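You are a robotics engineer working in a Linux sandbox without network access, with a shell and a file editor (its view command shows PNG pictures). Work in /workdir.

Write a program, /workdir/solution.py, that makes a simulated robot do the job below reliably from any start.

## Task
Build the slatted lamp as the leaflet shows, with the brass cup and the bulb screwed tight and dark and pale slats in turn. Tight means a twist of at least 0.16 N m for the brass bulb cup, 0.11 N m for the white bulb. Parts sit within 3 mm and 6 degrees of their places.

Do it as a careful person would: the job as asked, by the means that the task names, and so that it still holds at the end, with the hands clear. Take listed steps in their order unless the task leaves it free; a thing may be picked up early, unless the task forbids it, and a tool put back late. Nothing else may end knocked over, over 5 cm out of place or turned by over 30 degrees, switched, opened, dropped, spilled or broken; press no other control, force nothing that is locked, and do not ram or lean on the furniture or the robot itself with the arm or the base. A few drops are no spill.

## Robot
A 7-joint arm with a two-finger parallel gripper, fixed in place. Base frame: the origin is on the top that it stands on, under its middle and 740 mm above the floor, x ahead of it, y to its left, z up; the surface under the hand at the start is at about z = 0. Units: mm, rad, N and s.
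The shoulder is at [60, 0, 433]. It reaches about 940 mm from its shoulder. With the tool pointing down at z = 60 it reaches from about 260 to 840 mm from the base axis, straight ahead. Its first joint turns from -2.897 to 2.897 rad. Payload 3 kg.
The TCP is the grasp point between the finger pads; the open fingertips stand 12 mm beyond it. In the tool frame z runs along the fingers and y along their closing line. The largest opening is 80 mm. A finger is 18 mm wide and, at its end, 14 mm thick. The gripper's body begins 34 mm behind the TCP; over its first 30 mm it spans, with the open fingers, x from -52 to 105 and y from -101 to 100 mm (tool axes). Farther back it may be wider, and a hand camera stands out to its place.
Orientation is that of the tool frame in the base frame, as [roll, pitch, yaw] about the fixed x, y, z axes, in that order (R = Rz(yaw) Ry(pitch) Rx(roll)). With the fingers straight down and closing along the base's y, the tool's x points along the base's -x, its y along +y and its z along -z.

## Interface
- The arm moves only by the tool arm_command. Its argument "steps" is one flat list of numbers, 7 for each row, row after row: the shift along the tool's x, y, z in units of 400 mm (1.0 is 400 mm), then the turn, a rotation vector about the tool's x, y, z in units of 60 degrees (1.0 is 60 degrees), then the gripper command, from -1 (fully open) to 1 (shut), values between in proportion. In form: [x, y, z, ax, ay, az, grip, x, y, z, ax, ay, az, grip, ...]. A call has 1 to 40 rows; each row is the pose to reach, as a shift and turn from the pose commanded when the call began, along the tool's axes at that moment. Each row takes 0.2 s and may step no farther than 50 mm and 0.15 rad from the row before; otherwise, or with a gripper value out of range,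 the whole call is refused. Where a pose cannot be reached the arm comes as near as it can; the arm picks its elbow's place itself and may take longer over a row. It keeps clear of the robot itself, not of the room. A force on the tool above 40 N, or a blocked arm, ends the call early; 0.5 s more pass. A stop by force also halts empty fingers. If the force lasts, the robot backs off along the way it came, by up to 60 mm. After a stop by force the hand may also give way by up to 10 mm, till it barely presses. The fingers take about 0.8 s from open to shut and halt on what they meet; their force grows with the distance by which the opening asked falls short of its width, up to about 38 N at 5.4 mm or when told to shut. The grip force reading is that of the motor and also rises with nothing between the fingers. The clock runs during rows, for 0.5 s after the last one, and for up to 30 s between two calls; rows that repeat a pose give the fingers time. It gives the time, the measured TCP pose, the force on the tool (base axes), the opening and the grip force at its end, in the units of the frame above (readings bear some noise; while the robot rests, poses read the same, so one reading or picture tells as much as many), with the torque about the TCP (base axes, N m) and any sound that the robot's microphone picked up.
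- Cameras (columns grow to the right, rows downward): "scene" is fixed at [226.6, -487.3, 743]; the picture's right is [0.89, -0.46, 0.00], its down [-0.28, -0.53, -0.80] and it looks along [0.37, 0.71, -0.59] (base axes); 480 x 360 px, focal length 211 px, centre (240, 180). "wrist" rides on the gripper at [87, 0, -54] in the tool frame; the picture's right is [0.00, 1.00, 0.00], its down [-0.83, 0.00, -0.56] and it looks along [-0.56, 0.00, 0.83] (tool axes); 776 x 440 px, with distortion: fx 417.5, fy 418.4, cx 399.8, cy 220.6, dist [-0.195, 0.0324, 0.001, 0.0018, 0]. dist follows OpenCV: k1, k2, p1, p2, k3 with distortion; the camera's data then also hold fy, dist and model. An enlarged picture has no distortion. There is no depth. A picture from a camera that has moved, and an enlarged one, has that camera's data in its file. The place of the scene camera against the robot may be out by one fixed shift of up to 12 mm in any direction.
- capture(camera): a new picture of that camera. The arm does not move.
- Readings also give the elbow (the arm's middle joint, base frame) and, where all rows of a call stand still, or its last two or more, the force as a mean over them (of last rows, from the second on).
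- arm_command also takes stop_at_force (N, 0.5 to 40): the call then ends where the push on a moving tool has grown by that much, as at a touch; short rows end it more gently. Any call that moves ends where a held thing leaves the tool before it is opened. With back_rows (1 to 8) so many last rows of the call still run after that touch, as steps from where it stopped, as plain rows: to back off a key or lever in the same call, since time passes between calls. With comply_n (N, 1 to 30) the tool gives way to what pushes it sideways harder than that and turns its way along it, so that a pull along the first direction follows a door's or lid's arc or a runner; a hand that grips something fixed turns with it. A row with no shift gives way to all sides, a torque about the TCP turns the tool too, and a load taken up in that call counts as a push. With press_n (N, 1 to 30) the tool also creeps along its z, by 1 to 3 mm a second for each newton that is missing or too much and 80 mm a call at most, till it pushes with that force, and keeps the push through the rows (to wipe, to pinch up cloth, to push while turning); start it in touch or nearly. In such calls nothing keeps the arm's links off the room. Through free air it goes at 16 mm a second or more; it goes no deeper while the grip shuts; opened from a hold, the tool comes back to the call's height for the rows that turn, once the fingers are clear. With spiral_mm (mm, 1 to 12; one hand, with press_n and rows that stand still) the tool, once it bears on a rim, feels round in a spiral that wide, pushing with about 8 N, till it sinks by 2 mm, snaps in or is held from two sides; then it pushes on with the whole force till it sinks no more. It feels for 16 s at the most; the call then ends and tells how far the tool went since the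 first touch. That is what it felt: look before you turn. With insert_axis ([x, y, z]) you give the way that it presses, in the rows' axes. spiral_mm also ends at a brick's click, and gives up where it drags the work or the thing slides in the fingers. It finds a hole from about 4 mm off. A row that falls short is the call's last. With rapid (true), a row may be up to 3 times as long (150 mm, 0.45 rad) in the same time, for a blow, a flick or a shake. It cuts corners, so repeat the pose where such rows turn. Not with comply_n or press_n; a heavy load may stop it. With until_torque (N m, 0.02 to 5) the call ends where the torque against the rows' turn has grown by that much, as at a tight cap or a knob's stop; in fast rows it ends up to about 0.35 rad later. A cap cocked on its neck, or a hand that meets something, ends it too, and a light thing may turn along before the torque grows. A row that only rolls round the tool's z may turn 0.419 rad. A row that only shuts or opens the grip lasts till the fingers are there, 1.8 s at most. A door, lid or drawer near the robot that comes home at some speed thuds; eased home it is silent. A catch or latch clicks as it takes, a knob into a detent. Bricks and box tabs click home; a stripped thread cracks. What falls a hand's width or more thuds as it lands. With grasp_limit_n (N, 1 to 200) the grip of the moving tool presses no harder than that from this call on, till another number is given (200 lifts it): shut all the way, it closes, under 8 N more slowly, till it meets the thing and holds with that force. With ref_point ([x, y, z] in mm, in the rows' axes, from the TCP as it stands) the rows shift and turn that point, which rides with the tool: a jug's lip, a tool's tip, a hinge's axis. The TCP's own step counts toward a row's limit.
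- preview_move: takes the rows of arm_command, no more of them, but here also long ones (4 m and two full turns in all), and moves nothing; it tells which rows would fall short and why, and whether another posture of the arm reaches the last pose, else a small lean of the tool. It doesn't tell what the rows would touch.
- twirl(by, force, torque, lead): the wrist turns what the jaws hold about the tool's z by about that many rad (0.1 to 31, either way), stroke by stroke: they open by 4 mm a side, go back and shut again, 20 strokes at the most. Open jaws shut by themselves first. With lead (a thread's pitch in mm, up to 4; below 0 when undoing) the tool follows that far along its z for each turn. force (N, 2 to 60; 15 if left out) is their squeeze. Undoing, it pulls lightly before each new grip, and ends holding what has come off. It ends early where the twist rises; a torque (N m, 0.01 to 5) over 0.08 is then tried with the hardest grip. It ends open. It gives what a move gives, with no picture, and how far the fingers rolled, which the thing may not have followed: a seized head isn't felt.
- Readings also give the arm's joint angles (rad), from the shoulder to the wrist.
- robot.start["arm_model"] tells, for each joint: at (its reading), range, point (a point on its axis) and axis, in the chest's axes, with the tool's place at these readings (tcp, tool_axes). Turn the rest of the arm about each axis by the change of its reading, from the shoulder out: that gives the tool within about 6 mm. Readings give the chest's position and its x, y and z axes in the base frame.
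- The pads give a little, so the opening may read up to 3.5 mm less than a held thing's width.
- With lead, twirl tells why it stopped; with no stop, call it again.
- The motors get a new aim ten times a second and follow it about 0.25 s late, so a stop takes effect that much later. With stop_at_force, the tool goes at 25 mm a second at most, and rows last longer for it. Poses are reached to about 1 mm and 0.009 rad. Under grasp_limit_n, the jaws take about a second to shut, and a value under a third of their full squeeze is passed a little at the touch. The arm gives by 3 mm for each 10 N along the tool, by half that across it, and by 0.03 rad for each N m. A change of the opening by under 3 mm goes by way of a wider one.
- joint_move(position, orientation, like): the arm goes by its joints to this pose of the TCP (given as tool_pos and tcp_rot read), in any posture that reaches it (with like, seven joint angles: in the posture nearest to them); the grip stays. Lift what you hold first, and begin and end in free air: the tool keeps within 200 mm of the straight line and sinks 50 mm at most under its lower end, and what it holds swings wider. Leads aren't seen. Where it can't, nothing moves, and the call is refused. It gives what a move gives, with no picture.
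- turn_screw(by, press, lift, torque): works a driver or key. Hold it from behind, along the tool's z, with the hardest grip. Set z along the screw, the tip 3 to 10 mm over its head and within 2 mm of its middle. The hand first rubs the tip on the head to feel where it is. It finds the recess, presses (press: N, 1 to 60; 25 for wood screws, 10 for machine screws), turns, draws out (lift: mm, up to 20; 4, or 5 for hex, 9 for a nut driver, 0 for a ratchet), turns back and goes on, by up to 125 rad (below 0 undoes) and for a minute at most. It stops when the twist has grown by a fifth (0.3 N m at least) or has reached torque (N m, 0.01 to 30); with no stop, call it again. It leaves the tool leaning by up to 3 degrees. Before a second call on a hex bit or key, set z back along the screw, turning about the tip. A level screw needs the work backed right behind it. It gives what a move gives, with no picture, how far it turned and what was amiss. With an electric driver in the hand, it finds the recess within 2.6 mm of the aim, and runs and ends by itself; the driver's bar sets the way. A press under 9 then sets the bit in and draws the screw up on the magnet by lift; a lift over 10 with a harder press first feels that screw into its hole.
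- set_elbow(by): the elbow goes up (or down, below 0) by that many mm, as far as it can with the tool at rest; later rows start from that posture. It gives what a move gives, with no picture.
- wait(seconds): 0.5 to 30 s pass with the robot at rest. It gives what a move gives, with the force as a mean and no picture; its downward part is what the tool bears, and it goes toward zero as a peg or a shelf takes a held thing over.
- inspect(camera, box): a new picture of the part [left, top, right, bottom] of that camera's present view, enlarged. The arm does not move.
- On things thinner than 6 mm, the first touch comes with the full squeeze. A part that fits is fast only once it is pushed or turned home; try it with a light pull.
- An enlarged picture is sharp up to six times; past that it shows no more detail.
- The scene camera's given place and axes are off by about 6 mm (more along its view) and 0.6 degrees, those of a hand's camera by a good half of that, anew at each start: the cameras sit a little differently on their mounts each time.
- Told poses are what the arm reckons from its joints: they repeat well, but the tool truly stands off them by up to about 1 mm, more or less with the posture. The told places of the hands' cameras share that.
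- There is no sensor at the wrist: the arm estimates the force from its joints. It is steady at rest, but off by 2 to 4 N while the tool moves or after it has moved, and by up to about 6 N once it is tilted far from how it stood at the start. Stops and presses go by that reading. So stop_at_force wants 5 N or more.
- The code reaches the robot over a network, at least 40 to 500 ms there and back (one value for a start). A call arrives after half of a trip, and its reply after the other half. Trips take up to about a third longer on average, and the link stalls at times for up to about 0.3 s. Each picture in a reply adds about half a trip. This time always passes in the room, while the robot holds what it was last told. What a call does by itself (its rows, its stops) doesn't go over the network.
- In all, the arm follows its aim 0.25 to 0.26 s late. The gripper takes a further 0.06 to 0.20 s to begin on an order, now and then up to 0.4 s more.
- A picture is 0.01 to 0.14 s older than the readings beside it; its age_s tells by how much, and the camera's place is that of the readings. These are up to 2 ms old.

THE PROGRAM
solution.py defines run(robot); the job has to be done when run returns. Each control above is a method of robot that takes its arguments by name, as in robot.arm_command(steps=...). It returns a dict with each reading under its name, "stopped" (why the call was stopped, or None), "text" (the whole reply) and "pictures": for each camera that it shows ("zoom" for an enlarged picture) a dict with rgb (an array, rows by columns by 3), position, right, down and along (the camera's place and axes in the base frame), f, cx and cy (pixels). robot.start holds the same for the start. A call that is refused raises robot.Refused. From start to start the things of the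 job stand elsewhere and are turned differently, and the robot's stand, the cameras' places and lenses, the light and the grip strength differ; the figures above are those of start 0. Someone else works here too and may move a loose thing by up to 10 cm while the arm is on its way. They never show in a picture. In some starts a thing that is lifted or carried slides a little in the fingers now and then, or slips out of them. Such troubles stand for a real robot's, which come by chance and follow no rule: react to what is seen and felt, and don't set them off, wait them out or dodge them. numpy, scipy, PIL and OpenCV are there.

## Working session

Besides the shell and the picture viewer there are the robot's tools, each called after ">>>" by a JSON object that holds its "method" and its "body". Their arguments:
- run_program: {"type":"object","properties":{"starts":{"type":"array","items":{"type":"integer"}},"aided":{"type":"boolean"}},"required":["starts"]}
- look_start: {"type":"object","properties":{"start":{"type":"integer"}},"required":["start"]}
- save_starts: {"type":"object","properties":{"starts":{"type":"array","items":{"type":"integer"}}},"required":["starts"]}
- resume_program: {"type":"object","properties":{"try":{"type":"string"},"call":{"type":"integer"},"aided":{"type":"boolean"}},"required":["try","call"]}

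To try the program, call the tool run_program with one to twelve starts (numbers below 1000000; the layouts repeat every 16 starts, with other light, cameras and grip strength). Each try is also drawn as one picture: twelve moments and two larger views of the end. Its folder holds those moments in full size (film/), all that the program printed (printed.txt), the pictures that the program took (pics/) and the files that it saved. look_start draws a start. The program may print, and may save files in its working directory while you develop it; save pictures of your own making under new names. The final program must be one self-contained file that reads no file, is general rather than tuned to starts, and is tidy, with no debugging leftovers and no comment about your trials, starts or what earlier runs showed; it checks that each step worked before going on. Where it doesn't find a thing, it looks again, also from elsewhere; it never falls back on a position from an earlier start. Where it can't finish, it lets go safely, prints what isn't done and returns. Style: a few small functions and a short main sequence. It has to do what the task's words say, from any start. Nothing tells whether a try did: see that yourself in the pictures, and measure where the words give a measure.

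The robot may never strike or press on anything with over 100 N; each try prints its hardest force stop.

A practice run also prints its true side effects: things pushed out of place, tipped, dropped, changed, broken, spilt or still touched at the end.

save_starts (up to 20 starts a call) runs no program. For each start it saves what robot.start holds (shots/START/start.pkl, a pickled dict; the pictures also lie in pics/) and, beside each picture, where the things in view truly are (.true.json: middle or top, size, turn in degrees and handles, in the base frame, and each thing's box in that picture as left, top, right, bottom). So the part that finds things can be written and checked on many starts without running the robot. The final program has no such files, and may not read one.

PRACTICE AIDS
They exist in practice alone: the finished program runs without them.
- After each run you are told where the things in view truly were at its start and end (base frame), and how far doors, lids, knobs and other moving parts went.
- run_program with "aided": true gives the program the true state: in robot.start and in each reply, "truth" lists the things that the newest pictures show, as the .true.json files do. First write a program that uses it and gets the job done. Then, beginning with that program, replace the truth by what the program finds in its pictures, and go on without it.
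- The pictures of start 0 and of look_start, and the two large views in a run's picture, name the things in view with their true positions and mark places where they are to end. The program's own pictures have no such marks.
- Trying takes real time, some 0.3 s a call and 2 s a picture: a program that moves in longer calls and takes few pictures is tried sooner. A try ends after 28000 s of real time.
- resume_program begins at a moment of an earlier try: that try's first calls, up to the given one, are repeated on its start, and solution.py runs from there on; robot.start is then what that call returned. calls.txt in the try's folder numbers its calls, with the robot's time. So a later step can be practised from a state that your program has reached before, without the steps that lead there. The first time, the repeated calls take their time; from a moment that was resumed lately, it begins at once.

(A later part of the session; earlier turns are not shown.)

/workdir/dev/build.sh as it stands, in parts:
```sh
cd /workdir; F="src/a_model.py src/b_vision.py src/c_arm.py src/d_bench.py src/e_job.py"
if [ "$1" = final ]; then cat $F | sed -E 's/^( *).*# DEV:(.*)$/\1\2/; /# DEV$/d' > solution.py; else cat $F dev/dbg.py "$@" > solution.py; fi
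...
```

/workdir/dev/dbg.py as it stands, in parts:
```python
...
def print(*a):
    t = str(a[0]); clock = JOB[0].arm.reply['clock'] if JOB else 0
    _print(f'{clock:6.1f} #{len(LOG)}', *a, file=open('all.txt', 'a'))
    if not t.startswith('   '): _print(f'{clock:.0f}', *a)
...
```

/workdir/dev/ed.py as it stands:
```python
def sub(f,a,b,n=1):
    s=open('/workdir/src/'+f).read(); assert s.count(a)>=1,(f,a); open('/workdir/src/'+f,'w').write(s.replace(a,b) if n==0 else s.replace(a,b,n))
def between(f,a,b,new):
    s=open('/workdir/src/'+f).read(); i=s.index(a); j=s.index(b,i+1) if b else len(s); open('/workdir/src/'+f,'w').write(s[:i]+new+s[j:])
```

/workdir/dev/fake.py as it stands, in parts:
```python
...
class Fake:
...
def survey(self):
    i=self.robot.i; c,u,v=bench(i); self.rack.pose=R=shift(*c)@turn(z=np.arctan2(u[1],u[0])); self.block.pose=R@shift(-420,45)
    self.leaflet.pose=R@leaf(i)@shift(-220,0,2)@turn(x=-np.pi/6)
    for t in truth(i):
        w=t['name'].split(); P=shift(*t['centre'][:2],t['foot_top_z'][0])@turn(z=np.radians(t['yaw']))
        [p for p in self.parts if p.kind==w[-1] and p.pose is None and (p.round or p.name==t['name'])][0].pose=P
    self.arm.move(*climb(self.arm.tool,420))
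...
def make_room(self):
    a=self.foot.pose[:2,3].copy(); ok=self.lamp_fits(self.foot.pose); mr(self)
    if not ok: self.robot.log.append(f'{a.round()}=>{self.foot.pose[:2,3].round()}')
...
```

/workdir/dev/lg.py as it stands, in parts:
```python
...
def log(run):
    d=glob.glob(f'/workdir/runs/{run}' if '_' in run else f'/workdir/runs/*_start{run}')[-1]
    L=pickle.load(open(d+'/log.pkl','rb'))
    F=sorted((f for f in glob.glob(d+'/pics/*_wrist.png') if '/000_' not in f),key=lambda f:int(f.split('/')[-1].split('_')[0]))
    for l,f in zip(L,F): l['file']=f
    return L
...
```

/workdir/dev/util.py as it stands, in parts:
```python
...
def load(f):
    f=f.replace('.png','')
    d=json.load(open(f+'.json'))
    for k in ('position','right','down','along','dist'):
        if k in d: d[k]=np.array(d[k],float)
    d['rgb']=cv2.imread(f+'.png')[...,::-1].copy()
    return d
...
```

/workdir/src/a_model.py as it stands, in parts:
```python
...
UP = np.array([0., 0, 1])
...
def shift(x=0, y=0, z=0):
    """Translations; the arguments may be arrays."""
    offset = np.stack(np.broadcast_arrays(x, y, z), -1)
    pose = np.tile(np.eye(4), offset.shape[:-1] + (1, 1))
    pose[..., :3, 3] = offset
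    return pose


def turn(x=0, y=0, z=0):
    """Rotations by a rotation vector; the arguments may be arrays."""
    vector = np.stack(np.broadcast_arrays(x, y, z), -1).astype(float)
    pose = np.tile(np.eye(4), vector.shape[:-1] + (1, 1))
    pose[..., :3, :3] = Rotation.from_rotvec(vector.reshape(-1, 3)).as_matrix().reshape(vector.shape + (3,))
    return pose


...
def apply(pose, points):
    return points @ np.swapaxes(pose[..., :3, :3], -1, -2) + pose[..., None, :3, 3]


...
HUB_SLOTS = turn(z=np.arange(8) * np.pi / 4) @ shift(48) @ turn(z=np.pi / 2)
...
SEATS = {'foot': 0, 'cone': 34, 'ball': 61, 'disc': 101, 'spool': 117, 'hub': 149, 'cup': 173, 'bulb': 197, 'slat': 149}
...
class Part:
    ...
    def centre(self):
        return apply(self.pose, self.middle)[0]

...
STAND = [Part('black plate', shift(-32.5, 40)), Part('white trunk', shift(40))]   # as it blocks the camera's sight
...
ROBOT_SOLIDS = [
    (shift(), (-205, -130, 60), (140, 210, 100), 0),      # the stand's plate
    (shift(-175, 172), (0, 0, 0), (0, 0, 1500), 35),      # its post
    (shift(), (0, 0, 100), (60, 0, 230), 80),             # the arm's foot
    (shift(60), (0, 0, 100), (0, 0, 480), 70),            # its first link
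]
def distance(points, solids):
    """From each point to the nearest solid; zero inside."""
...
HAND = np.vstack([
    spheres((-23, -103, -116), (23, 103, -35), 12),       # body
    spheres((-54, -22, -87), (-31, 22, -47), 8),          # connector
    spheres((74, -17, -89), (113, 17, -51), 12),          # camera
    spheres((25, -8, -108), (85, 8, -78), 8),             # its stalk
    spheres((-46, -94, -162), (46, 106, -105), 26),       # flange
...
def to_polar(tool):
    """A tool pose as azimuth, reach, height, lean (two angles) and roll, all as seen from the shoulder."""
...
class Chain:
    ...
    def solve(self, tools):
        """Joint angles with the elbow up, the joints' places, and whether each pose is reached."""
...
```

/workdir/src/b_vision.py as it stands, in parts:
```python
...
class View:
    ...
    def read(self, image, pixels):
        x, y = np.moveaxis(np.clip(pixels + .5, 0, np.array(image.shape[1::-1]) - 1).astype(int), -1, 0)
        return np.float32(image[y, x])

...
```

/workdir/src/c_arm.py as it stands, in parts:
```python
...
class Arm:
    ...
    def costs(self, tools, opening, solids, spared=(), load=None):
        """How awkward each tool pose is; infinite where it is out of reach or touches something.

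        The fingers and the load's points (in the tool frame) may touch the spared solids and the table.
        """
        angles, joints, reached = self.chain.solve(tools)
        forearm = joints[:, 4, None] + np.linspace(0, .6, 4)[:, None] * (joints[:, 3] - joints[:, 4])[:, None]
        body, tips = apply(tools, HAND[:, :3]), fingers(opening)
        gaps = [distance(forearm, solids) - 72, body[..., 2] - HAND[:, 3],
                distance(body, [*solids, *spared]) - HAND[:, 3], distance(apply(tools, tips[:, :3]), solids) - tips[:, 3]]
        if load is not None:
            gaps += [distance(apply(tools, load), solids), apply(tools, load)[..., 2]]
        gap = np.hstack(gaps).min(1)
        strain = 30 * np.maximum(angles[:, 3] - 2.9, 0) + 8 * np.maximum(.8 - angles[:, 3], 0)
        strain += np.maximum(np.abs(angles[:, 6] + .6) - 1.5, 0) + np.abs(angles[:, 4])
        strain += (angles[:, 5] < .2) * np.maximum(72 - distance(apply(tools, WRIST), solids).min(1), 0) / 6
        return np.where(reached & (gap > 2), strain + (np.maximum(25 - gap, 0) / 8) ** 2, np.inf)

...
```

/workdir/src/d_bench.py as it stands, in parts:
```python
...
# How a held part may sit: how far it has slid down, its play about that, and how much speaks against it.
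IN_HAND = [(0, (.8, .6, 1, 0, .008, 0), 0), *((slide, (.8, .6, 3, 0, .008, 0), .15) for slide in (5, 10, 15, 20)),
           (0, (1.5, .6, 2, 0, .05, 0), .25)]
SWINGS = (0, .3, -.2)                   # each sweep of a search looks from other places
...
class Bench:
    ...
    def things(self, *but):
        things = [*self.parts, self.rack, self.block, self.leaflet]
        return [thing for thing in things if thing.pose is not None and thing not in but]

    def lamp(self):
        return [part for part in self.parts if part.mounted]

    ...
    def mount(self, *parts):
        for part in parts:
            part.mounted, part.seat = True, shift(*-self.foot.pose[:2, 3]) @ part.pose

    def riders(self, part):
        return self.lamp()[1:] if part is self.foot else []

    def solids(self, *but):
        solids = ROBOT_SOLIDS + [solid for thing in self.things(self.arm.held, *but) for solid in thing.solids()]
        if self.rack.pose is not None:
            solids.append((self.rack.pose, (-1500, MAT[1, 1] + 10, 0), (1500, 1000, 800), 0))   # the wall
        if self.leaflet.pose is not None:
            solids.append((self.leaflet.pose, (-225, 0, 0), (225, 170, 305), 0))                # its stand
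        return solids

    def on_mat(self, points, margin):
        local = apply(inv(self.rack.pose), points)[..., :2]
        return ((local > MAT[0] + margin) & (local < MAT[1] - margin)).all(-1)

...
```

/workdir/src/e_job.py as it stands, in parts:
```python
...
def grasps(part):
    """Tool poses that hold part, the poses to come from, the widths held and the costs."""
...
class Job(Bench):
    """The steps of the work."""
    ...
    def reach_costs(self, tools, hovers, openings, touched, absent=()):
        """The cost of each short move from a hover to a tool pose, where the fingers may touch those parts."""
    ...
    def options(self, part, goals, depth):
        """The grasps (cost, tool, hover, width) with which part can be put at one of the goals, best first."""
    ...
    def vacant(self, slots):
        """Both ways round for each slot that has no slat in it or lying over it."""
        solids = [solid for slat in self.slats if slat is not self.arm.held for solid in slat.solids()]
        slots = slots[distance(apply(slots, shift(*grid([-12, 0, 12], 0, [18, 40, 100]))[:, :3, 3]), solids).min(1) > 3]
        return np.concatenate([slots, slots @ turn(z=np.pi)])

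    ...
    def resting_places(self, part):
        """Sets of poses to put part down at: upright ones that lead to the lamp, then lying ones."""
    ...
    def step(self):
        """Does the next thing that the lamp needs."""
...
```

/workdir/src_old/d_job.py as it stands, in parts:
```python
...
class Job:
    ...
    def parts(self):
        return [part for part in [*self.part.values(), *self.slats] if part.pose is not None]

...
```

View /workdir/dev/a.png

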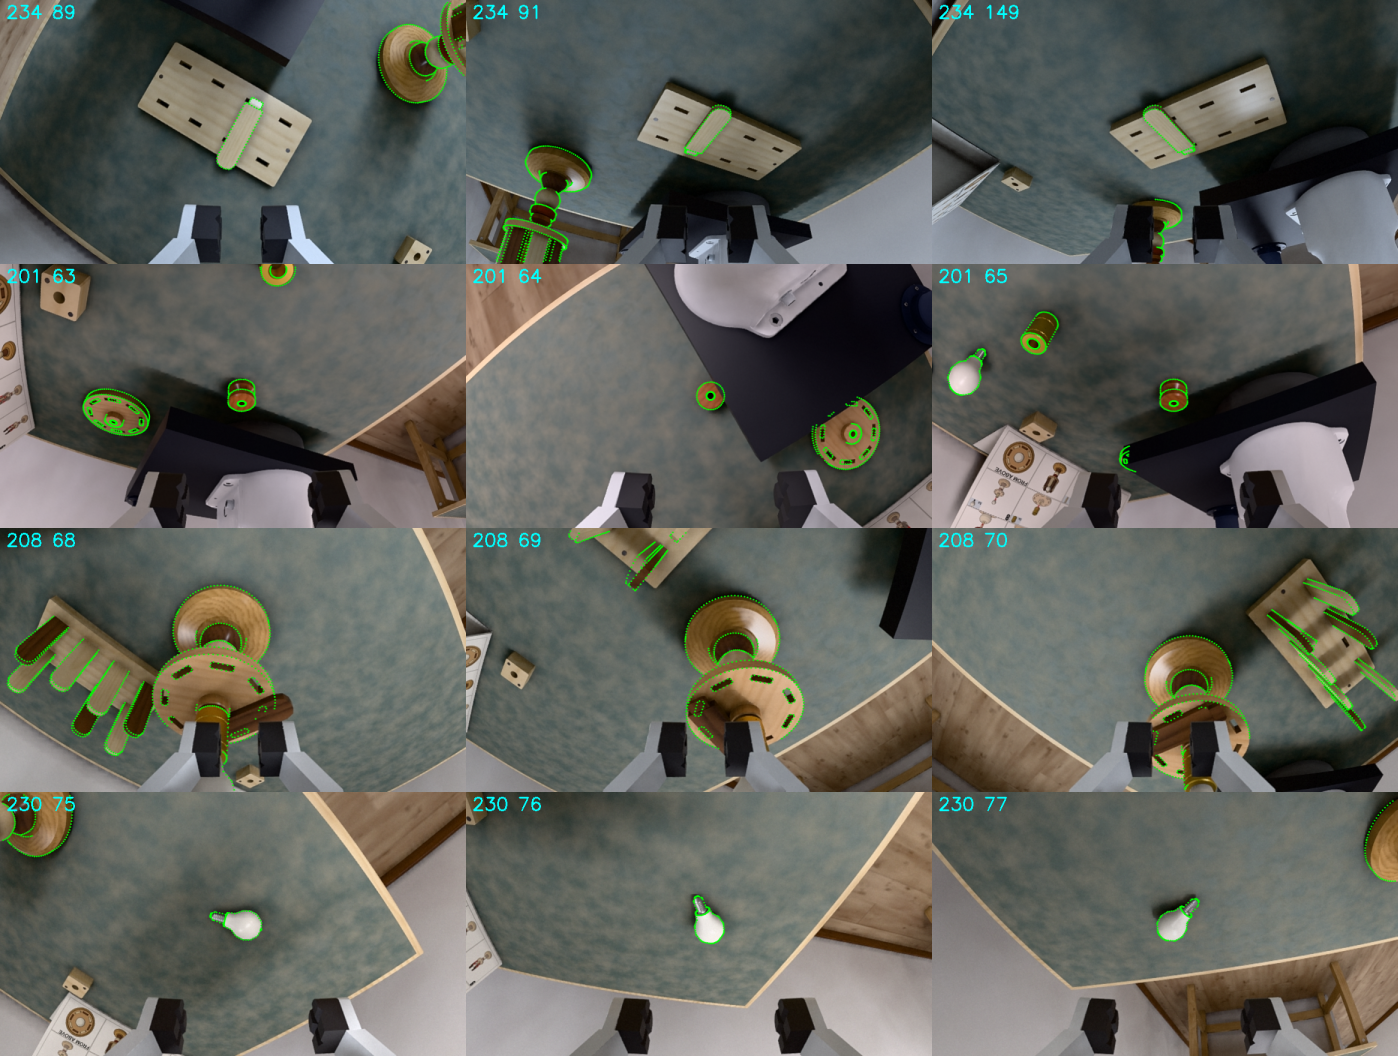

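```bash
cd /workdir && sed -i "s|d=glob.glob(f'/workdir/runs/{run}' if '_' in run else f'/workdir/runs/\*_start{run}')\[-1\]|d=sorted(glob.glob(f'/workdir/runs/{run}' if '_' in run else f'/workdir/runs/*_start{run}'))[-1]|" dev/lg.py && cat >> dev/lg.py <<'E'
def job(l):
    class R: start=pickle.load(open('/workdir/shots/0/start.pkl','rb')); Refused=KeyError
    b=Job(R)
    for p,(n,m,P) in zip([*b.parts,b.rack,b.block,b.leaflet],l['things']): p.pose=P; p.mounted=p.done=m
    b.mount(*b.lamp()); b.correction=l['corr']; return b
E
cat > dev/t.py <<'E'
exec(open('/workdir/dev/lg.py').read())
L=log('234'); b=job(L[-1]); p=[s for s in b.slats if not s.mounted][0]
print(p.pose, b.foot.pose[:2,3], b.rack.pose[:2])
tools,hovers,widths,costs=grasps(p)
rc=b.reach_costs(tools,hovers,widths+10,[p])
ang,j,ok=b.arm.chain.solve(tools)
for t,w,c,r,o,a in zip(tools,widths,costs,rc,ok,ang): print(t[:3,3],to_polar(t)[3:],w,round(c,1),round(r,1),o,a)
for pl in b.resting_places(p): print(len(pl), len(b.options(p,pl,12)))
E
python3 dev/t.py; cat dev/fake.py
```

```text
[[  0.05  -0.     1.   198.04]
 [ -1.    -0.01   0.05 206.18]
 [  0.01  -1.    -0.    20.05]
 [  0.     0.     0.     1.  ]] [ -7.5  411.76] [[ -0.     1.     0.   240.64]
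 [ -1.    -0.     0.   170.16]]
[299.93 210.92  30.84] [-0.7  -0.87 -0.67] 30 11.9 inf True [ 2.68  1.61 -0.44  2.7   0.71 -0.3   1.83]
[299.93 210.92  30.84] [0.7  0.87 2.46] 30 11.9 inf True [ 0.49  0.9   0.01  2.08  0.42  1.26 -3.05]
[299.93 210.93  31.67] [-0.62 -0.76 -0.67] 30 10.8 inf True [ 2.43  1.49 -0.48  2.74  0.59 -0.51  1.73]
[299.93 210.93  31.67] [0.61 0.77 2.46] 30 10.8 inf True [ 0.52  0.81  0.01  2.19  0.43  1.09 -3.06]
[299.93 210.93  32.21] [-0.53 -0.65 -0.67] 30 9.7 inf False [ 2.26  1.39 -0.55  2.79  0.35 -0.64  1.75]
[299.93 210.93  32.21] [0.52 0.66 2.46] 30 9.7 inf True [ 0.54  0.74  0.01  2.3   0.46  0.92 -3.06]
[299.93 210.94  32.47] [-0.44 -0.54 -0.67] 30 8.6 inf False [ 2.01  1.24 -0.54  2.81  0.27 -0.74  1.55]
[299.93 210.94  32.47] [0.43 0.55 2.46] 30 8.6 inf True [ 0.58  0.69  0.02  2.39  0.49  0.75 -3.06]
[299.93 210.94  32.44] [-0.35 -0.43 -0.67] 30 7.5 inf False [ 1.71  1.06 -0.45  2.82  0.23 -0.77  1.27]
[299.93 210.94  32.44] [0.34 0.44 2.46] 30 7.5 inf True [ 0.61  0.64  0.04  2.48  0.53  0.56 -3.07]
[299.93 210.93  32.12] [-0.27 -0.32 -0.67] 30 6.4 inf False [ 1.4   0.91 -0.33  2.81  0.2  -0.73  1.02]
[299.93 210.93  32.12] [0.26 0.33 2.46] 30 6.4 inf True [ 0.61  0.62  0.08  2.56  0.57  0.37 -3.07]
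[299.93 210.93  31.51] [-0.18 -0.21 -0.67] 30 5.2 inf False [ 1.13  0.81 -0.19  2.8   0.16 -0.62  0.82]
[299.93 210.93  31.51] [0.17 0.22 2.47] 30 5.2 inf True [ 0.53  0.62  0.18  2.64  0.45  0.13 -2.95]
[299.93 210.92  30.63] [-0.09 -0.1  -0.67] 30 4.1 inf True [ 0.94  0.73 -0.12  2.78  0.06 -0.46  0.75]
[299.93 210.92  30.63] [0.08 0.11 2.47] 30 4.1 inf True [ 0.54  0.64  0.14  2.71  0.1  -0.09 -2.63]
[299.93 210.91  29.49] [-0.01  0.   -0.68] 30 3.0 inf True [ 0.74  0.67 -0.01  2.75  0.   -0.28  0.68]
[299.93 210.91  29.49] [-0.01  0.    2.47] 30 3.0 inf True [ 0.74  0.67 -0.01  2.75  0.   -0.28 -2.46]
[299.93 210.92  30.63] [ 0.08  0.11 -0.68] 30 4.1 inf True [ 0.54  0.64  0.14  2.71  0.1  -0.09  0.51]
[299.93 210.92  30.63] [-0.09 -0.1   2.47] 30 4.1 inf True [ 0.94  0.73 -0.12  2.78  0.06 -0.46 -2.39]
[299.93 210.93  31.51] [ 0.17  0.22 -0.68] 30 5.2 inf True [0.53 0.62 0.18 2.64 0.45 0.13 0.19]
[299.93 210.93  31.51] [-0.18 -0.21  2.47] 30 5.2 inf False [ 1.13  0.81 -0.19  2.8   0.16 -0.62 -2.32]
[299.93 210.93  32.12] [ 0.26  0.33 -0.68] 30 6.4 inf True [0.61 0.62 0.08 2.56 0.57 0.37 0.07]
[299.93 210.93  32.12] [-0.27 -0.32  2.47] 30 6.4 inf False [ 1.4   0.91 -0.33  2.81  0.2  -0.73 -2.13]
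[299.93 210.94  32.44] [ 0.34  0.44 -0.68] 30 7.5 inf True [0.61 0.64 0.04 2.48 0.53 0.56 0.07]
[299.93 210.94  32.44] [-0.35 -0.43  2.47] 30 7.5 inf False [ 1.71  1.06 -0.45  2.82  0.23 -0.77 -1.87]
[299.93 210.94  32.47] [ 0.43  0.55 -0.68] 30 8.6 inf True [0.58 0.69 0.02 2.39 0.49 0.75 0.08]
[299.93 210.94  32.47] [-0.44 -0.54  2.47] 30 8.6 inf False [ 2.01  1.24 -0.54  2.81  0.27 -0.74 -1.59]
[299.93 210.93  32.21] [ 0.52  0.66 -0.68] 30 9.7 inf True [0.54 0.74 0.01 2.3  0.46 0.92 0.08]
[299.93 210.93  32.21] [-0.53 -0.65  2.47] 30 9.7 inf False [ 2.26  1.39 -0.55  2.79  0.35 -0.64 -1.39]
[299.93 210.93  31.67] [ 0.61  0.77 -0.68] 30 10.8 inf True [0.52 0.81 0.01 2.19 0.43 1.09 0.08]
[299.93 210.93  31.67] [-0.62 -0.76  2.47] 30 10.8 inf True [ 2.46  1.5  -0.5   2.75  0.52 -0.5  -1.33]
[299.93 210.92  30.84] [ 0.7   0.87 -0.68] 30 11.9 inf True [0.49 0.9  0.01 2.08 0.42 1.26 0.09]
[299.93 210.92  30.84] [-0.7  -0.87  2.47] 30 11.9 inf True [ 2.72  1.62 -0.48  2.73  0.51 -0.28 -1.13]
4 0
96 0
# offline kinematic stand-in for the robot, for testing the planner
import sys,time,pickle,re,numpy as np
sys.path.insert(0,'/workdir/dev')
from util import truth,bench
src=''.join(open(f'/workdir/src/{f}').read() for f in ('a_model.py','b_vision.py','c_arm.py','d_bench.py','e_job.py'))
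src=re.sub(r'.*# DEV\n','',src)
exec(compile(src,'sol','exec'))
class Fake:
    class Refused(Exception): pass
    def __init__(s,i):
        s.start=pickle.load(open(f'/workdir/shots/{i}/start.pkl','rb')); s.r=dict(s.start); s.r['elbow']=[0,0,2000]; s.r['joint angles']=[0]*7; s.start['elbow']=[0,0,2000]; s.t=0; s.w=80
        s.T=shift(*s.start['tool_pos']); s.T[:3,:3]=Rotation.from_euler('xyz',s.start['tcp_rot']).as_matrix(); s.i=i; s.log=[]
    def arm_command(s,steps,**k):
        R=np.array(steps).reshape(-1,7); r=R[-1]; s.T=s.T@shift(*r[:3]*400)@turn(*r[3:6]*np.pi/3); s.t+=.2*len(R)+.7
        w=(1-r[6])*40
        s.r=dict(s.r,tool_pos=s.T[:3,3].tolist(),tcp_rot=Rotation.from_matrix(s.T[:3,:3]).as_euler('xyz').tolist(),width=w if w>1 else s.w,text='',stopped=None)
        return s.r
    def preview_move(s,steps): return {'text':''}
    def twirl(s,**k): return dict(s.r,stopped='twist')
exec(open('/workdir/dev/leaf.py').read())
def survey(self):
    i=self.robot.i; c,u,v=bench(i); self.rack.pose=R=shift(*c)@turn(z=np.arctan2(u[1],u[0])); self.block.pose=R@shift(-420,45)
    self.leaflet.pose=R@leaf(i)@shift(-220,0,2)@turn(x=-np.pi/6)
    for t in truth(i):
        w=t['name'].split(); P=shift(*t['centre'][:2],t['foot_top_z'][0])@turn(z=np.radians(t['yaw']))
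        [p for p in self.parts if p.kind==w[-1] and p.pose is None and (p.round or p.name==t['name'])][0].pose=P
    self.arm.move(*climb(self.arm.tool,420))
Job.survey=survey
for n in ('look_at','look_in_hand','view'): setattr(Job,n,lambda *a:None)
Job.look_at_lamp=Job.height_on_lamp=lambda *a:0
Job.find=lambda s,p:setattr(p,'lost',False)
pk=Job.grasp
def pick(self,part,goals,rise):
    tr=self.arm.travel
    def travel(goal,solids,lowest=0,then=()):
        self.robot.w=self.arm.opening-10
        return tr(goal,solids,lowest,then)
    self.arm.travel=travel; r0=np.hypot(part.pose[0,3]-60,part.pose[1,3])
    try: ok=pk(self,part,goals,rise)
    finally: del self.arm.travel
    t=np.degrees(tilt(self.arm.tool))
    self.robot.log.append(f"{part.name[:1] if part.kind=='slat' else part.kind[:2]}"+(f"[r{r0:.0f} t{t:.0f} w{self.robot.w:.0f}]" if ok is not None and (t>1 or (part.kind=='slat' and self.robot.w>20)) else '')+('' if ok is not None else '!'))
    return ok
Job.grasp=pick
pd=Job.put_down
def put_down(self,places):
    p=self.arm.held; a=p.pose[:2,3].copy(); pd(self,places); self.robot.log.append(f'->{norm(a-p.pose[:2,3]):.0f}'+('L' if p.pose[2,2]<.5 else ''))
Job.put_down=put_down
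mr=Job.make_room
def make_room(self):
    a=self.foot.pose[:2,3].copy(); ok=self.lamp_fits(self.foot.pose); mr(self)
    if not ok: self.robot.log.append(f'{a.round()}=>{self.foot.pose[:2,3].round()}')
Job.make_room=make_room
if __name__=='__main__':
  for i in (list(map(int,sys.argv[2:])) or range(16))[int(sys.argv[1])::2]:
    f=Fake(i); t=time.time(); print=lambda *a:f.log.append('<'+str(a[0])[:40]+'>'); run(f); del print; print(i,round(time.time()-t),round(f.t),' '.join(f.log),flush=True)
```

```bash
cd /workdir && cat > dev/t.py <<'E'
import pickle,glob,numpy as np
np.set_printoptions(precision=0,suppress=True,linewidth=200)
for d in sorted(glob.glob('runs/0[23][0-9]*')):
    if d[5:8] in('029',) or d[5:8]<'028': continue
    try: L=pickle.load(open(d+'/log.pkl','rb'))
    except Exception: continue
    last={}; out=[]
    for l in L:
        for t in l.get('truth') or []:
            n=t['name']
            if 'slat' in n or 'centre' not in t: continue
            c=np.array(t['centre']); z=t['foot_top_z'][0]
            if z<3:
                if n in last and np.hypot(*(c-last[n][0])[:2])>25: out.append(f"{n.split()[-1]}{'*' if last[n][1] else ''} {last[n][0][:2]}->{c[:2]} t{t.get('tilt')}")
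                last[n]=[c,False]
            elif n in last: last[n][1]=True
    print(d[5:],'; '.join(out))
E
python3 dev/t.py; grep -h "left the fingers" runs/03*/all.txt | cut -c1-80; grep -h "left the tool" runs/03*/all.txt | sed 's/stopped.*pose is//' | cut -c1-100
```

```text
028_start160 
028_start161 spool* [199. 798.]->[245. 834.] t90
028_start163 
028_start164 foot [442. 333.]->[390. 349.] t0; foot [390. 349.]->[355. 359.] t0
028_start165 disc [ 285. -208.]->[ 245. -185.] t0; disc [ 245. -185.]->[ 220. -170.] t0
028_start166 ball [563. 305.]->[520. 341.] t0
028_start167 
028_start168 foot* [353. -85.]->[410.  -1.] t0; cup [ 835. -199.]->[ 771. -201.] t0
028_start169 foot* [492. 471.]->[409. 523.] t0
028_start170 
028_start171 
028_start172 
030_start200 foot* [353. -85.]->[415.  56.] t0; cup [ 835. -200.]->[ 781. -210.] t5
030_start201 
030_start204 
030_start206 disc [ 502. -373.]->[ 540. -293.] t0
031_start201 
031_start204 foot [571. 189.]->[454. -44.] t0
031_start208 cup [501.  47.]->[503.  15.] t90
031_start209 
031_start211 disc [250. 115.]->[247. 165.] t0
031_start212 
031_start213 spool [ 691. -182.]->[ 748. -197.] t0
031_start216 foot [353. -85.]->[436.  54.] t0
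031_start218 
031_start219 
031_start222 
031_start223 
035_start201 spool [158.  66.]->[159. 118.] t0
035_start208 hub [664. 560.]->[735. 574.] t0
035_start212 
035_start223 
035_start225 
035_start226 hub [ 729. -149.]->[ 775. -126.] t0; hub [ 775. -126.]->[ 810. -109.] t0
035_start227 
035_start230 bulb [560. 582.]->[569. 660.] t74
035_start231 spool [ 356. -228.]->[ 422. -186.] t0
035_start234 foot [ 45. 369.]->[ -9. 412.] t0
035_start236 foot [571. 189.]->[521. 189.] t0; foot [514. 189.]->[475. -25.] t0; disc [526. 334.]->[593. 390.] t180
035_start237 
 116.1 #11 the oak foot has left the fingers; trying again
 175.4 #16 the oak foot has left the fingers; trying again
 242.4 #22 the oak foot has left the fingers; trying again
 306.7 #28 the oak foot has left the fingers; trying again
 370.6 #34 the oak foot has left the fingers; trying again
 430.4 #40 the oak foot has left the fingers; trying again
 487.1 #46 the oak foot has left the fingers; trying again
 548.0 #52 the oak foot has left the fingers; trying again
 610.0 #58 the oak foot has left the fingers; trying again
 671.6 #64 the oak foot has left the fingers; trying again
 733.1 #70 the oak foot has left the fingers; trying again
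 359.7 #43 the brass cup has left the fingers
 253.5 #27 the red disc has left the fingers
 113.8 #14 the walnut cone has left the fingers
 188.8 #22 the red disc has left the fingers
 665.4 #64 the walnut slat has left the fingers
 215.6 #23 the maple ball has left the fingers
 879.6 #75 the maple slat has left the fingers
 229.3 #28 the red disc has left the fingers
 116.1 #11 stop   None False [571.5, 190.6, 218.1] tilt 0 [0.3, 0.7, -1.0] [-0.012, 0.36, 0.358, 2.2
 176.5 #16 stop   None False [571.5, 191.4, 220.0] tilt 0 [1.3, 0.6, -0.1] [-0.417, 0.464, 0.759, 2.
 242.4 #22 stop   None False [569.4, 192.2, 217.7] tilt 0 [0.7, 0.1, -0.9] [-0.133, 0.377, 0.476, 2.
 306.7 #28 stop   None False [569.8, 195.0, 219.6] tilt 0 [-1.3, 0.3, 0.4] [-2.402, -0.356, 2.779, 2
 370.6 #34 stop   None False [569.1, 196.3, 219.5] tilt 0 [0.8, 0.6, -0.3] [-2.032, -0.45, 2.416, 2.
 430.4 #40 stop   None False [568.1, 196.9, 218.1] tilt 0 [0.5, 0.6, -1.6] [-2.047, -0.443, 2.435, 2
 487.1 #46 stop   None False [566.6, 197.9, 217.5] tilt 0 [1.1, 1.2, -0.8] [-2.032, -0.447, 2.424, 2
 548.0 #52 stop   None False [565.3, 198.2, 218.0] tilt 0 [2.0, 0.1, -0.2] [-2.016, -0.449, 2.41, 2.
 610.0 #58 stop   None False [564.8, 198.4, 218.1] tilt 0 [1.5, 1.5, -1.0] [-2.04, -0.436, 2.433, 2.
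 671.6 #64 stop   None False [562.0, 195.2, 217.7] tilt 0 [0.3, 0.3, -0.4] [-2.037, -0.429, 2.429, 2
 733.1 #70 stop   None False [560.0, 195.7, 217.7] tilt 0 [0.2, 0.7, -0.9] [-2.044, -0.422, 2.44, 2.
 790.5 #75 stop   None False [559.1, 196.3, 219.3] tilt 0 [-0.4, -0.1, 0.6] [-1.993, -0.431, 2.393, 
 359.7 #43 stop   thud False [503.2, 54.9, 291.3] tilt 7 [-0.8, -0.4, -1.7] [0.091, -0.035, 0.009, 2
 253.5 #27 stop   thud False [243.8, 178.3, 209.8] tilt 18 [0.3, -1.0, -0.5] [1.422, -0.267, -0.745,
 113.8 #14 stop   None False [183.5, 283.0, 59.6] tilt 0 [-1.8, -1.6, 0.7] [1.201, 0.555, -0.075, 2.
 189.9 #22 stop   None False [503.4, -373.5, 96.9] tilt 0 [-1.1, -0.2, 0.8] [-0.532, 0.698, -0.148, 
 666.3 #64 stop   None False [128.4, -255.6, 158.3] tilt 8 [-1.2, 1.8, 0.3] [-0.539, 0.019, -0.881, 
 215.6 #23 stop   thud False [236.5, 426.4, 239.6] tilt 1 [-0.6, -1.8, -1.0] [1.988, 0.134, -0.784, 
 879.6 #75 stop   None False [206.0, 199.7, 158.3] tilt 16 [-2.8, -1.5, 1.0] [0.405, -0.01, 0.538, 3
 229.3 #28 stop   thud False [523.3, 312.9, 239.7] tilt 0 [-1.6, 1.2, -0.6] [0.136, 0.354, 0.456, 2.
```

```bash
cd /workdir && cp -r src /tmp/src_035 && python3 - <<'E'
exec(open('dev/ed.py').read())
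sub('src/c_arm.py',"""        The fingers and the load's points (in the tool frame) may touch the spared solids and the table.
""","""        The fingers and the load's points (in the tool frame) may touch the spared solids and the table,
        and the fingers whatever lies right under them.
""")
sub('src/c_arm.py',"""                distance(body, [*solids, *spared]) - HAND[:, 3], distance(apply(tools, tips[:, :3]), solids) - tips[:, 3]]""",
"""                distance(body, [*solids, *spared]) - HAND[:, 3],
                distance(apply(tools, tips[:, :3]) + 3 * UP, solids) - tips[:, 3]]""")
sub('src/d_bench.py',"(slide, (.8, .6, 3, 0, .008, 0), .15) for slide","(slide, (.8, .6, 3, 0, .008, 0), .3) for slide")
sub('src/d_bench.py',"(0, (1.5, .6, 2, 0, .05, 0), .25)]","(0, (1.5, .6, 2, 0, .05, 0), .35)]")
E
cat > dev/mc.py <<'E'
# Monte Carlo of the planner: one part moved or dropped; can it still be brought to the lamp?  usage: mc.py half mode n [seed]
__name__='mc'; exec(open('/workdir/dev/fake.py').read())
np.set_printoptions(precision=0,suppress=True,linewidth=200)
_print=print
def fresh(i,cache={}):
    f=Fake(i); b=Job(f); b.survey()
    if i not in cache: b.make_room(); cache[i]=b.foot.pose
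    b.foot.pose=cache[i]; return f,b
def stage(b,k,rng):
    for p in b.parts[1:k]:
        if p.kind=='slat': p.pose=b.vacant(b.hub.pose@HUB_SLOTS[int(p.colour=='maple')::2])[0]
        else: p.pose=shift(*b.foot.pose[:2,3],SEATS[p.kind])@turn(z=rng.uniform(0,6))
        b.mount(p); p.done=True
def rest(b,p,xy,att,rng):
    R={'up':shift(),'over':turn(x=np.pi),'lie':turn(y={'bulb':np.radians(74),'cone':np.radians(90)}.get(p.kind,np.pi/2)),'flat':turn(y=np.pi/2)@turn(z=np.pi/2),'edge':turn(y=np.pi/2)}[att]
    P=shift(*xy)@turn(z=rng.uniform(0,6.28))@R@shift(*-p.middle); P=shift(z=-apply(P,p.points)[:,2].min())@P
    if distance(np.array([[*xy,5.]]),b.rack.solids())[0]==0: P=shift(z=17)@P
    sol=[s for o in b.things(p,*b.riders(p)) for s in o.solids()]
    if distance(apply(P,p.skin)+UP*.5,sol).min()<=0 or not b.on_mat(apply(P,p.skin),0).all() or norm(np.array(xy))<130: return None
    if distance(apply(P,p.skin),ROBOT_SOLIDS).min()<=0: return None
    return P
def case(mode,seed):
    rng=np.random.default_rng(seed); i=int(rng.integers(16)); f,b=fresh(i)
    k=int(rng.integers(0,8) if mode=='move' else rng.integers(1,16))
    b.slats[:4]=b.parts[8:12]=list(rng.permutation(b.slats[:4])); b.slats[4:]=b.parts[12:]=list(rng.permutation(b.slats[4:]))
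    stage(b,k,rng); p=b.parts[k]
    for _ in range(200):
        if mode=='move':
            a=rng.uniform(0,6.28); xy=p.centre[:2]+rng.uniform(50,100)*np.array([np.cos(a),np.sin(a)]); att='lie' if p.kind=='bulb' and rng.random()<.8 else 'up'
        else:
            s=rng.choice([0,0,rng.random()]); o=p.centre[:2]*(1-s)+b.foot.centre[:2]*s
            xy=o+rng.normal(0,{'slat':55,'ball':110,'bulb':70}.get(p.kind,35),2)
            att=rng.choice({'slat':['flat']*3+['edge'],'bulb':['lie'],'hub':['up']*9+['over'],'cone':['up']*5+['over']}.get(p.kind,['up','up','over','lie','lie']))
            if att=='over' and p.kind in('ball','disc','spool'): att='up'
        P=rest(b,p,xy,att,rng)
        if P is not None: break
    p.pose=P; return i,f,b,p,att
def trial(mode,seed):
    global print
    i,f,b,p,att=case(mode,seed); c=p.centre; f.log.clear(); t=time.time(); print=lambda *a:f.log.append('<'+str(a[0])[:40]+'>')
    todo=[q for q in b.parts if not q.done and q.name==p.name] if p is not b.foot else [b.parts[1]]
    if p is b.foot: todo=b.parts[1:]
    bad=0
    for _ in range(60):
        if all(q.done for q in todo) or bad>1: break
        try: b.step()
        except Mishap as e: print(e); bad+=1
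    ok=all(q.done for q in todo); print=_print
    print('ok  ' if ok else 'FAIL',seed,'L',i,p.name,att,c,'r',round(norm(c[:2]-[60,0])),f'{time.time()-t:.0f}s',' '.join(f.log)[:150],flush=True)
if len(sys.argv)>2:
    seeds=list(map(int,sys.argv[3].split(','))) if ',' in sys.argv[3] else range(*map(int,sys.argv[3].split(':')))
    for s in list(seeds)[int(sys.argv[1])::2]: trial(sys.argv[2],s)
E
time bash dev/par.sh dev/mc.py drop 0:40
```

```text
FAIL 0 L 13 walnut slat flat [ 283. -198.    4.] r 298 5s w w! w! <the walnut slat is out of reach> w! w! <the walnut slat is out of reach>
ok   2 L 13 cherry spool up [459.   0.  16.] r 399 9s sp
ok   4 L 11 maple slat flat [449. -59.  21.] r 394 8s m[r440 t56 w30] ->17 m
FAIL 6 L 7 walnut slat edge [ 206. -353.   32.] r 382 9s w w w! w! <the walnut slat is out of reach> w! w! <the walnut slat is out of reach>
ok   8 L 11 birch hub up [766. 252.   8.] r 750 7s hu
FAIL 10 L 12 maple slat flat [694. 107.   4.] r 643 25s m! m! <the maple slat is out of reach> m! m! <the maple slat is out of reach>
ok   12 L 9 cherry spool up [193.  65.  16.] r 148 11s sp[r148 t32 w40]
ok   14 L 2 maple slat flat [ 461. -331.    4.] r 520 15s m m m[r564 t32 w30] ->208 m
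FAIL 16 L 8 walnut slat edge [361. -96.  15.] r 316 133s w! w! w! w! w! w! w! w! <the walnut slat is out of reach> w! w! w! w! w! w! w! w! <the walnut slat is out of reach>
ok   18 L 14 brass cup up [ 307. -147.   24.] r 287 11s cu
ok   20 L 14 birch hub up [ 816. -177.    8.] r 777 8s hu
ok   22 L 12 brass cup lie [675. 140.  15.] r 630 25s cu! cu ->77L cu[r669 t32 w30]
ok   24 L 6 birch hub up [705. 462.   8.] r 794 7s hu[r794 t8 w32]
ok   26 L 13 walnut slat flat [ 293. -260.   21.] r 349 13s w w w[r256 t8 w8] w[r386 t56 w30] ->82 w
ok   28 L 10 maple slat flat [363. 276.   4.] r 410 10s m[r247 t16 w8] m[r229 t16 w8] m[r353 t32 w30] ->62 m
ok   30 L 1 cherry spool up [235. 798.  16.] r 817 7s sp[r817 t16 w40]
FAIL 32 L 14 red disc lie [ 386. -246.   25.] r 408 34s di! di! <the red disc is out of reach> di! di! <the red disc is out of reach>
ok   34 L 1 walnut cone up [353. 316.  14.] r 431 6s co
ok   36 L 6 red disc up [424. 581.   8.] r 686 8s di
FAIL 38 L 3 walnut slat flat [257.  45.   4.] r 202 135s w w[r271 t8 w8] w[r213 t32 w30] w! w[r253 t40 w30] ->219L w! w[r469 t0 w30] ->45L w! w[r475 t0 w30] ->194L w! w[r573 t0 w30] ->0L w! w[r573 t0 w30] ->
ok   1 L 7 walnut slat flat [ 395. -476.    4.] r 582 12s w w w w[r604 t40 w30]
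ok   3 L 12 maple ball up [413. 160.  20.] r 388 8s ba
ok   5 L 10 maple slat flat [293. 151.  21.] r 278 14s m m[r229 t16 w8] m[r283 t32 w30] ->63 m
FAIL 7 L 15 walnut slat flat [ 347. -176.    4.] r 336 6s w w! w! <the walnut slat is out of reach> w! w! <the walnut slat is out of reach>
ok   9 L 6 maple slat flat [490. 125.  21.] r 448 10s m m[r456 t32 w30] ->245 m
ok   11 L 2 maple ball lie [ 502. -238.   24.] r 502 4s ba[r483 t32 w49]
FAIL 13 L 14 maple slat edge [ 273. -148.   15.] r 259 15s m m m! m! <the maple slat is out of reach> m! m! <the maple slat is out of reach>
FAIL 15 L 14 walnut slat flat [ 220. -314.   21.] r 353 3s w! w! <the walnut slat is out of reach> w! w! <the walnut slat is out of reach>
ok   17 L 11 maple slat flat [281.  -8.   4.] r 221 16s m m m[r166 t32 w30] ->277 m
ok   19 L 9 white bulb lie [400. 273.  21.] r 436 3s bu[r476 t16 w44]
FAIL 21 L 4 maple slat edge [564. 440.  32.] r 669 16s m m[r679 t8 w8] m[r827 t16 w8] m! m! <the maple slat is out of reach> m! m! <the maple slat is out of reach>
FAIL 23 L 0 walnut slat edge [514.  11.  15.] r 454 192s w! w ->114L w! w ->120L w! w ->0L w! w ->0L w! w ->0L w! w ->0L w! w ->0L w! w ->0L w! w ->0L w! w ->0L w! w ->0L w! w ->0L w! w ->0L w! w ->0L w! w -
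ok   25 L 8 red disc lie [ 789. -108.   25.] r 737 25s di! di ->269L di[r627 t32 w50]
FAIL 27 L 0 walnut slat edge [300.  40.  32.] r 243 138s w! w[r275 t16 w8] ->250L w! w ->40L w! w ->0L w! w ->0L w! w ->0L w! w ->0L w! w ->0L w! w ->0L w! w ->0L w! w ->0L w! w ->0L w! w ->0L w! w ->0L w! w
ok   29 L 14 walnut cone up [ 397. -295.   14.] r 448 7s co[r448 t16 w56]
ok   31 L 8 maple slat flat [322. -80.   4.] r 274 11s m m! m[r317 t8 w30] ->332L m[r646 t32 w30] ->577 m
ok   33 L 14 white bulb lie [ 418. -501.   21.] r 616 2s bu[r592 t16 w44]
ok   35 L 1 brass cup up [208. 485.  23.] r 507 10s cu[r507 t8 w30]
ok   37 L 2 walnut slat flat [ 258. -151.    4.] r 249 5s w! w[r206 t0 w30] ->423L w[r610 t32 w30]
FAIL 39 L 15 walnut slat edge [ 155. -337.   32.] r 351 9s w w w[r357 t8 w8] w! w! <the walnut slat is out of reach> w! w! <the walnut slat is out of reach>Traceback (most recent call last):
  File "<stdin>", line 2, in <module>
  File "<string>", line 2, in sub
FileNotFoundError: [Errno 2] No such file or directory: '/workdir/src/src/c_arm.py'

real	8m51.702s
user	16m59.807s
sys	0m11.934s
```

```bash
cd /workdir && cat dev/ed.py && python3 - <<'E'
exec(open('dev/ed.py').read())
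sub('c_arm.py',"""        The fingers and the load's points (in the tool frame) may touch the spared solids and the table.
""","""        The fingers and the load's points (in the tool frame) may touch the spared solids and the table,
        and the fingers whatever lies right under them.
""")
sub('c_arm.py',"""                distance(body, [*solids, *spared]) - HAND[:, 3], distance(apply(tools, tips[:, :3]), solids) - tips[:, 3]]""",
"""                distance(body, [*solids, *spared]) - HAND[:, 3],
                distance(apply(tools, tips[:, :3]) + 3 * UP, solids) - tips[:, 3]]""")
sub('d_bench.py',"(slide, (.8, .6, 3, 0, .008, 0), .15) for slide","(slide, (.8, .6, 3, 0, .008, 0), .3) for slide")
sub('d_bench.py',"(0, (1.5, .6, 2, 0, .05, 0), .25)]","(0, (1.5, .6, 2, 0, .05, 0), .35)]")
E
sed -i 's/if all(q.done for q in todo) or bad>1: break/if all(q.done for q in todo) or bad or sum(x[-1]=="L" for x in f.log)>2: break/' dev/mc.py
cat > dev/t.py <<'E'
import sys; sys.argv=sys.argv[:1]
exec(open('/workdir/dev/mc.py').read())
import cProfile,pstats
i,f,b,p,att=case('drop',23)
pr=cProfile.Profile(); pr.enable()
for _ in range(2):
    try: b.step()
    except Mishap as e: print(e)
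pr.disable(); pstats.Stats(pr).sort_stats('cumtime').print_stats(18)
def top(b,p,name):
    im=np.full((900,900,3),255,np.uint8); px=lambda P:np.rint((np.stack([-P[...,1],-P[...,0]],-1)+[c[1],c[0]])*1.5+450).astype(np.int32)
    c=p.centre
    for t in [*STAND,*b.things()]:
        for piece in t.pieces: cv2.polylines(im,[cv2.convexHull(px(apply(t.pose,piece)))],True,(0,0,255) if t is p else (0,0,0) if t.colour!='maple' else (0,160,200),2)
    cv2.putText(im,name,(10,40),0,1.3,(255,0,0),2); return cv2.resize(im,None,fx=.36,fy=.36,interpolation=cv2.INTER_AREA)
ims=[]
for s in (0,6,10,16,32,38,7,13,15,21,27,39):
    i,f,b,p,att=case('drop',s); ims.append(top(b,p,f'{s} {p.name} {att}'))
cv2.imwrite('dev/a.png',np.vstack([np.hstack(ims[i:i+4]) for i in range(0,12,4)]))
E
python3 dev/t.py | cut -c1-150
```

```text
def sub(f,a,b,n=1):
    s=open('/workdir/src/'+f).read(); assert s.count(a)>=1,(f,a); open('/workdir/src/'+f,'w').write(s.replace(a,b) if n==0 else s.replace(a,b,n))
def between(f,a,b,new):
    s=open('/workdir/src/'+f).read(); i=s.index(a); j=s.index(b,i+1) if b else len(s); open('/workdir/src/'+f,'w').write(s[:i]+new+s[j:])
         3340489 function calls in 7.139 seconds

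   Ordered by: cumulative time
   List reduced from 247 to 18 due to restriction <18>

   ncalls  tottime  percall  cumtime  percall filename:lineno(function)
        2    0.000    0.000    7.139    3.569 sol:1291(step)
        2    0.000    0.000    7.138    3.569 sol:1232(fetch)
       44    0.017    0.000    6.616    0.150 sol:671(costs)
       30    0.005    0.000    5.209    0.174 sol:1049(reach_costs)
       14    0.002    0.000    5.052    0.361 sol:1069(options)
       48    0.202    0.004    4.105    0.086 sol:268(solve)
        6    0.000    0.000    3.387    0.564 sol:1107(resting_places)
       16    0.001    0.000    2.582    0.161 sol:1059(place_costs)
      194    2.578    0.013    2.581    0.013 sol:185(distance)
        4    0.000    0.000    2.565    0.641 sol:1162(pick)
        4    0.000    0.000    2.559    0.640 <string>:33(pick)
        4    0.000    0.000    2.559    0.640 sol:1137(grasp)
        4    0.000    0.000    1.845    0.461 sol:706(travel)
     1920    0.485    0.000    1.776    0.001 sol:260(forward)
        4    0.001    0.000    1.653    0.413 sol:691(way)
     6530    0.268    0.000    1.070    0.000 sol:38(rotvec)
        2    0.000    0.000    1.060    0.530 <string>:46(put_down)
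        2    0.000    0.000    1.060    0.530 sol:1210(put_down)
```

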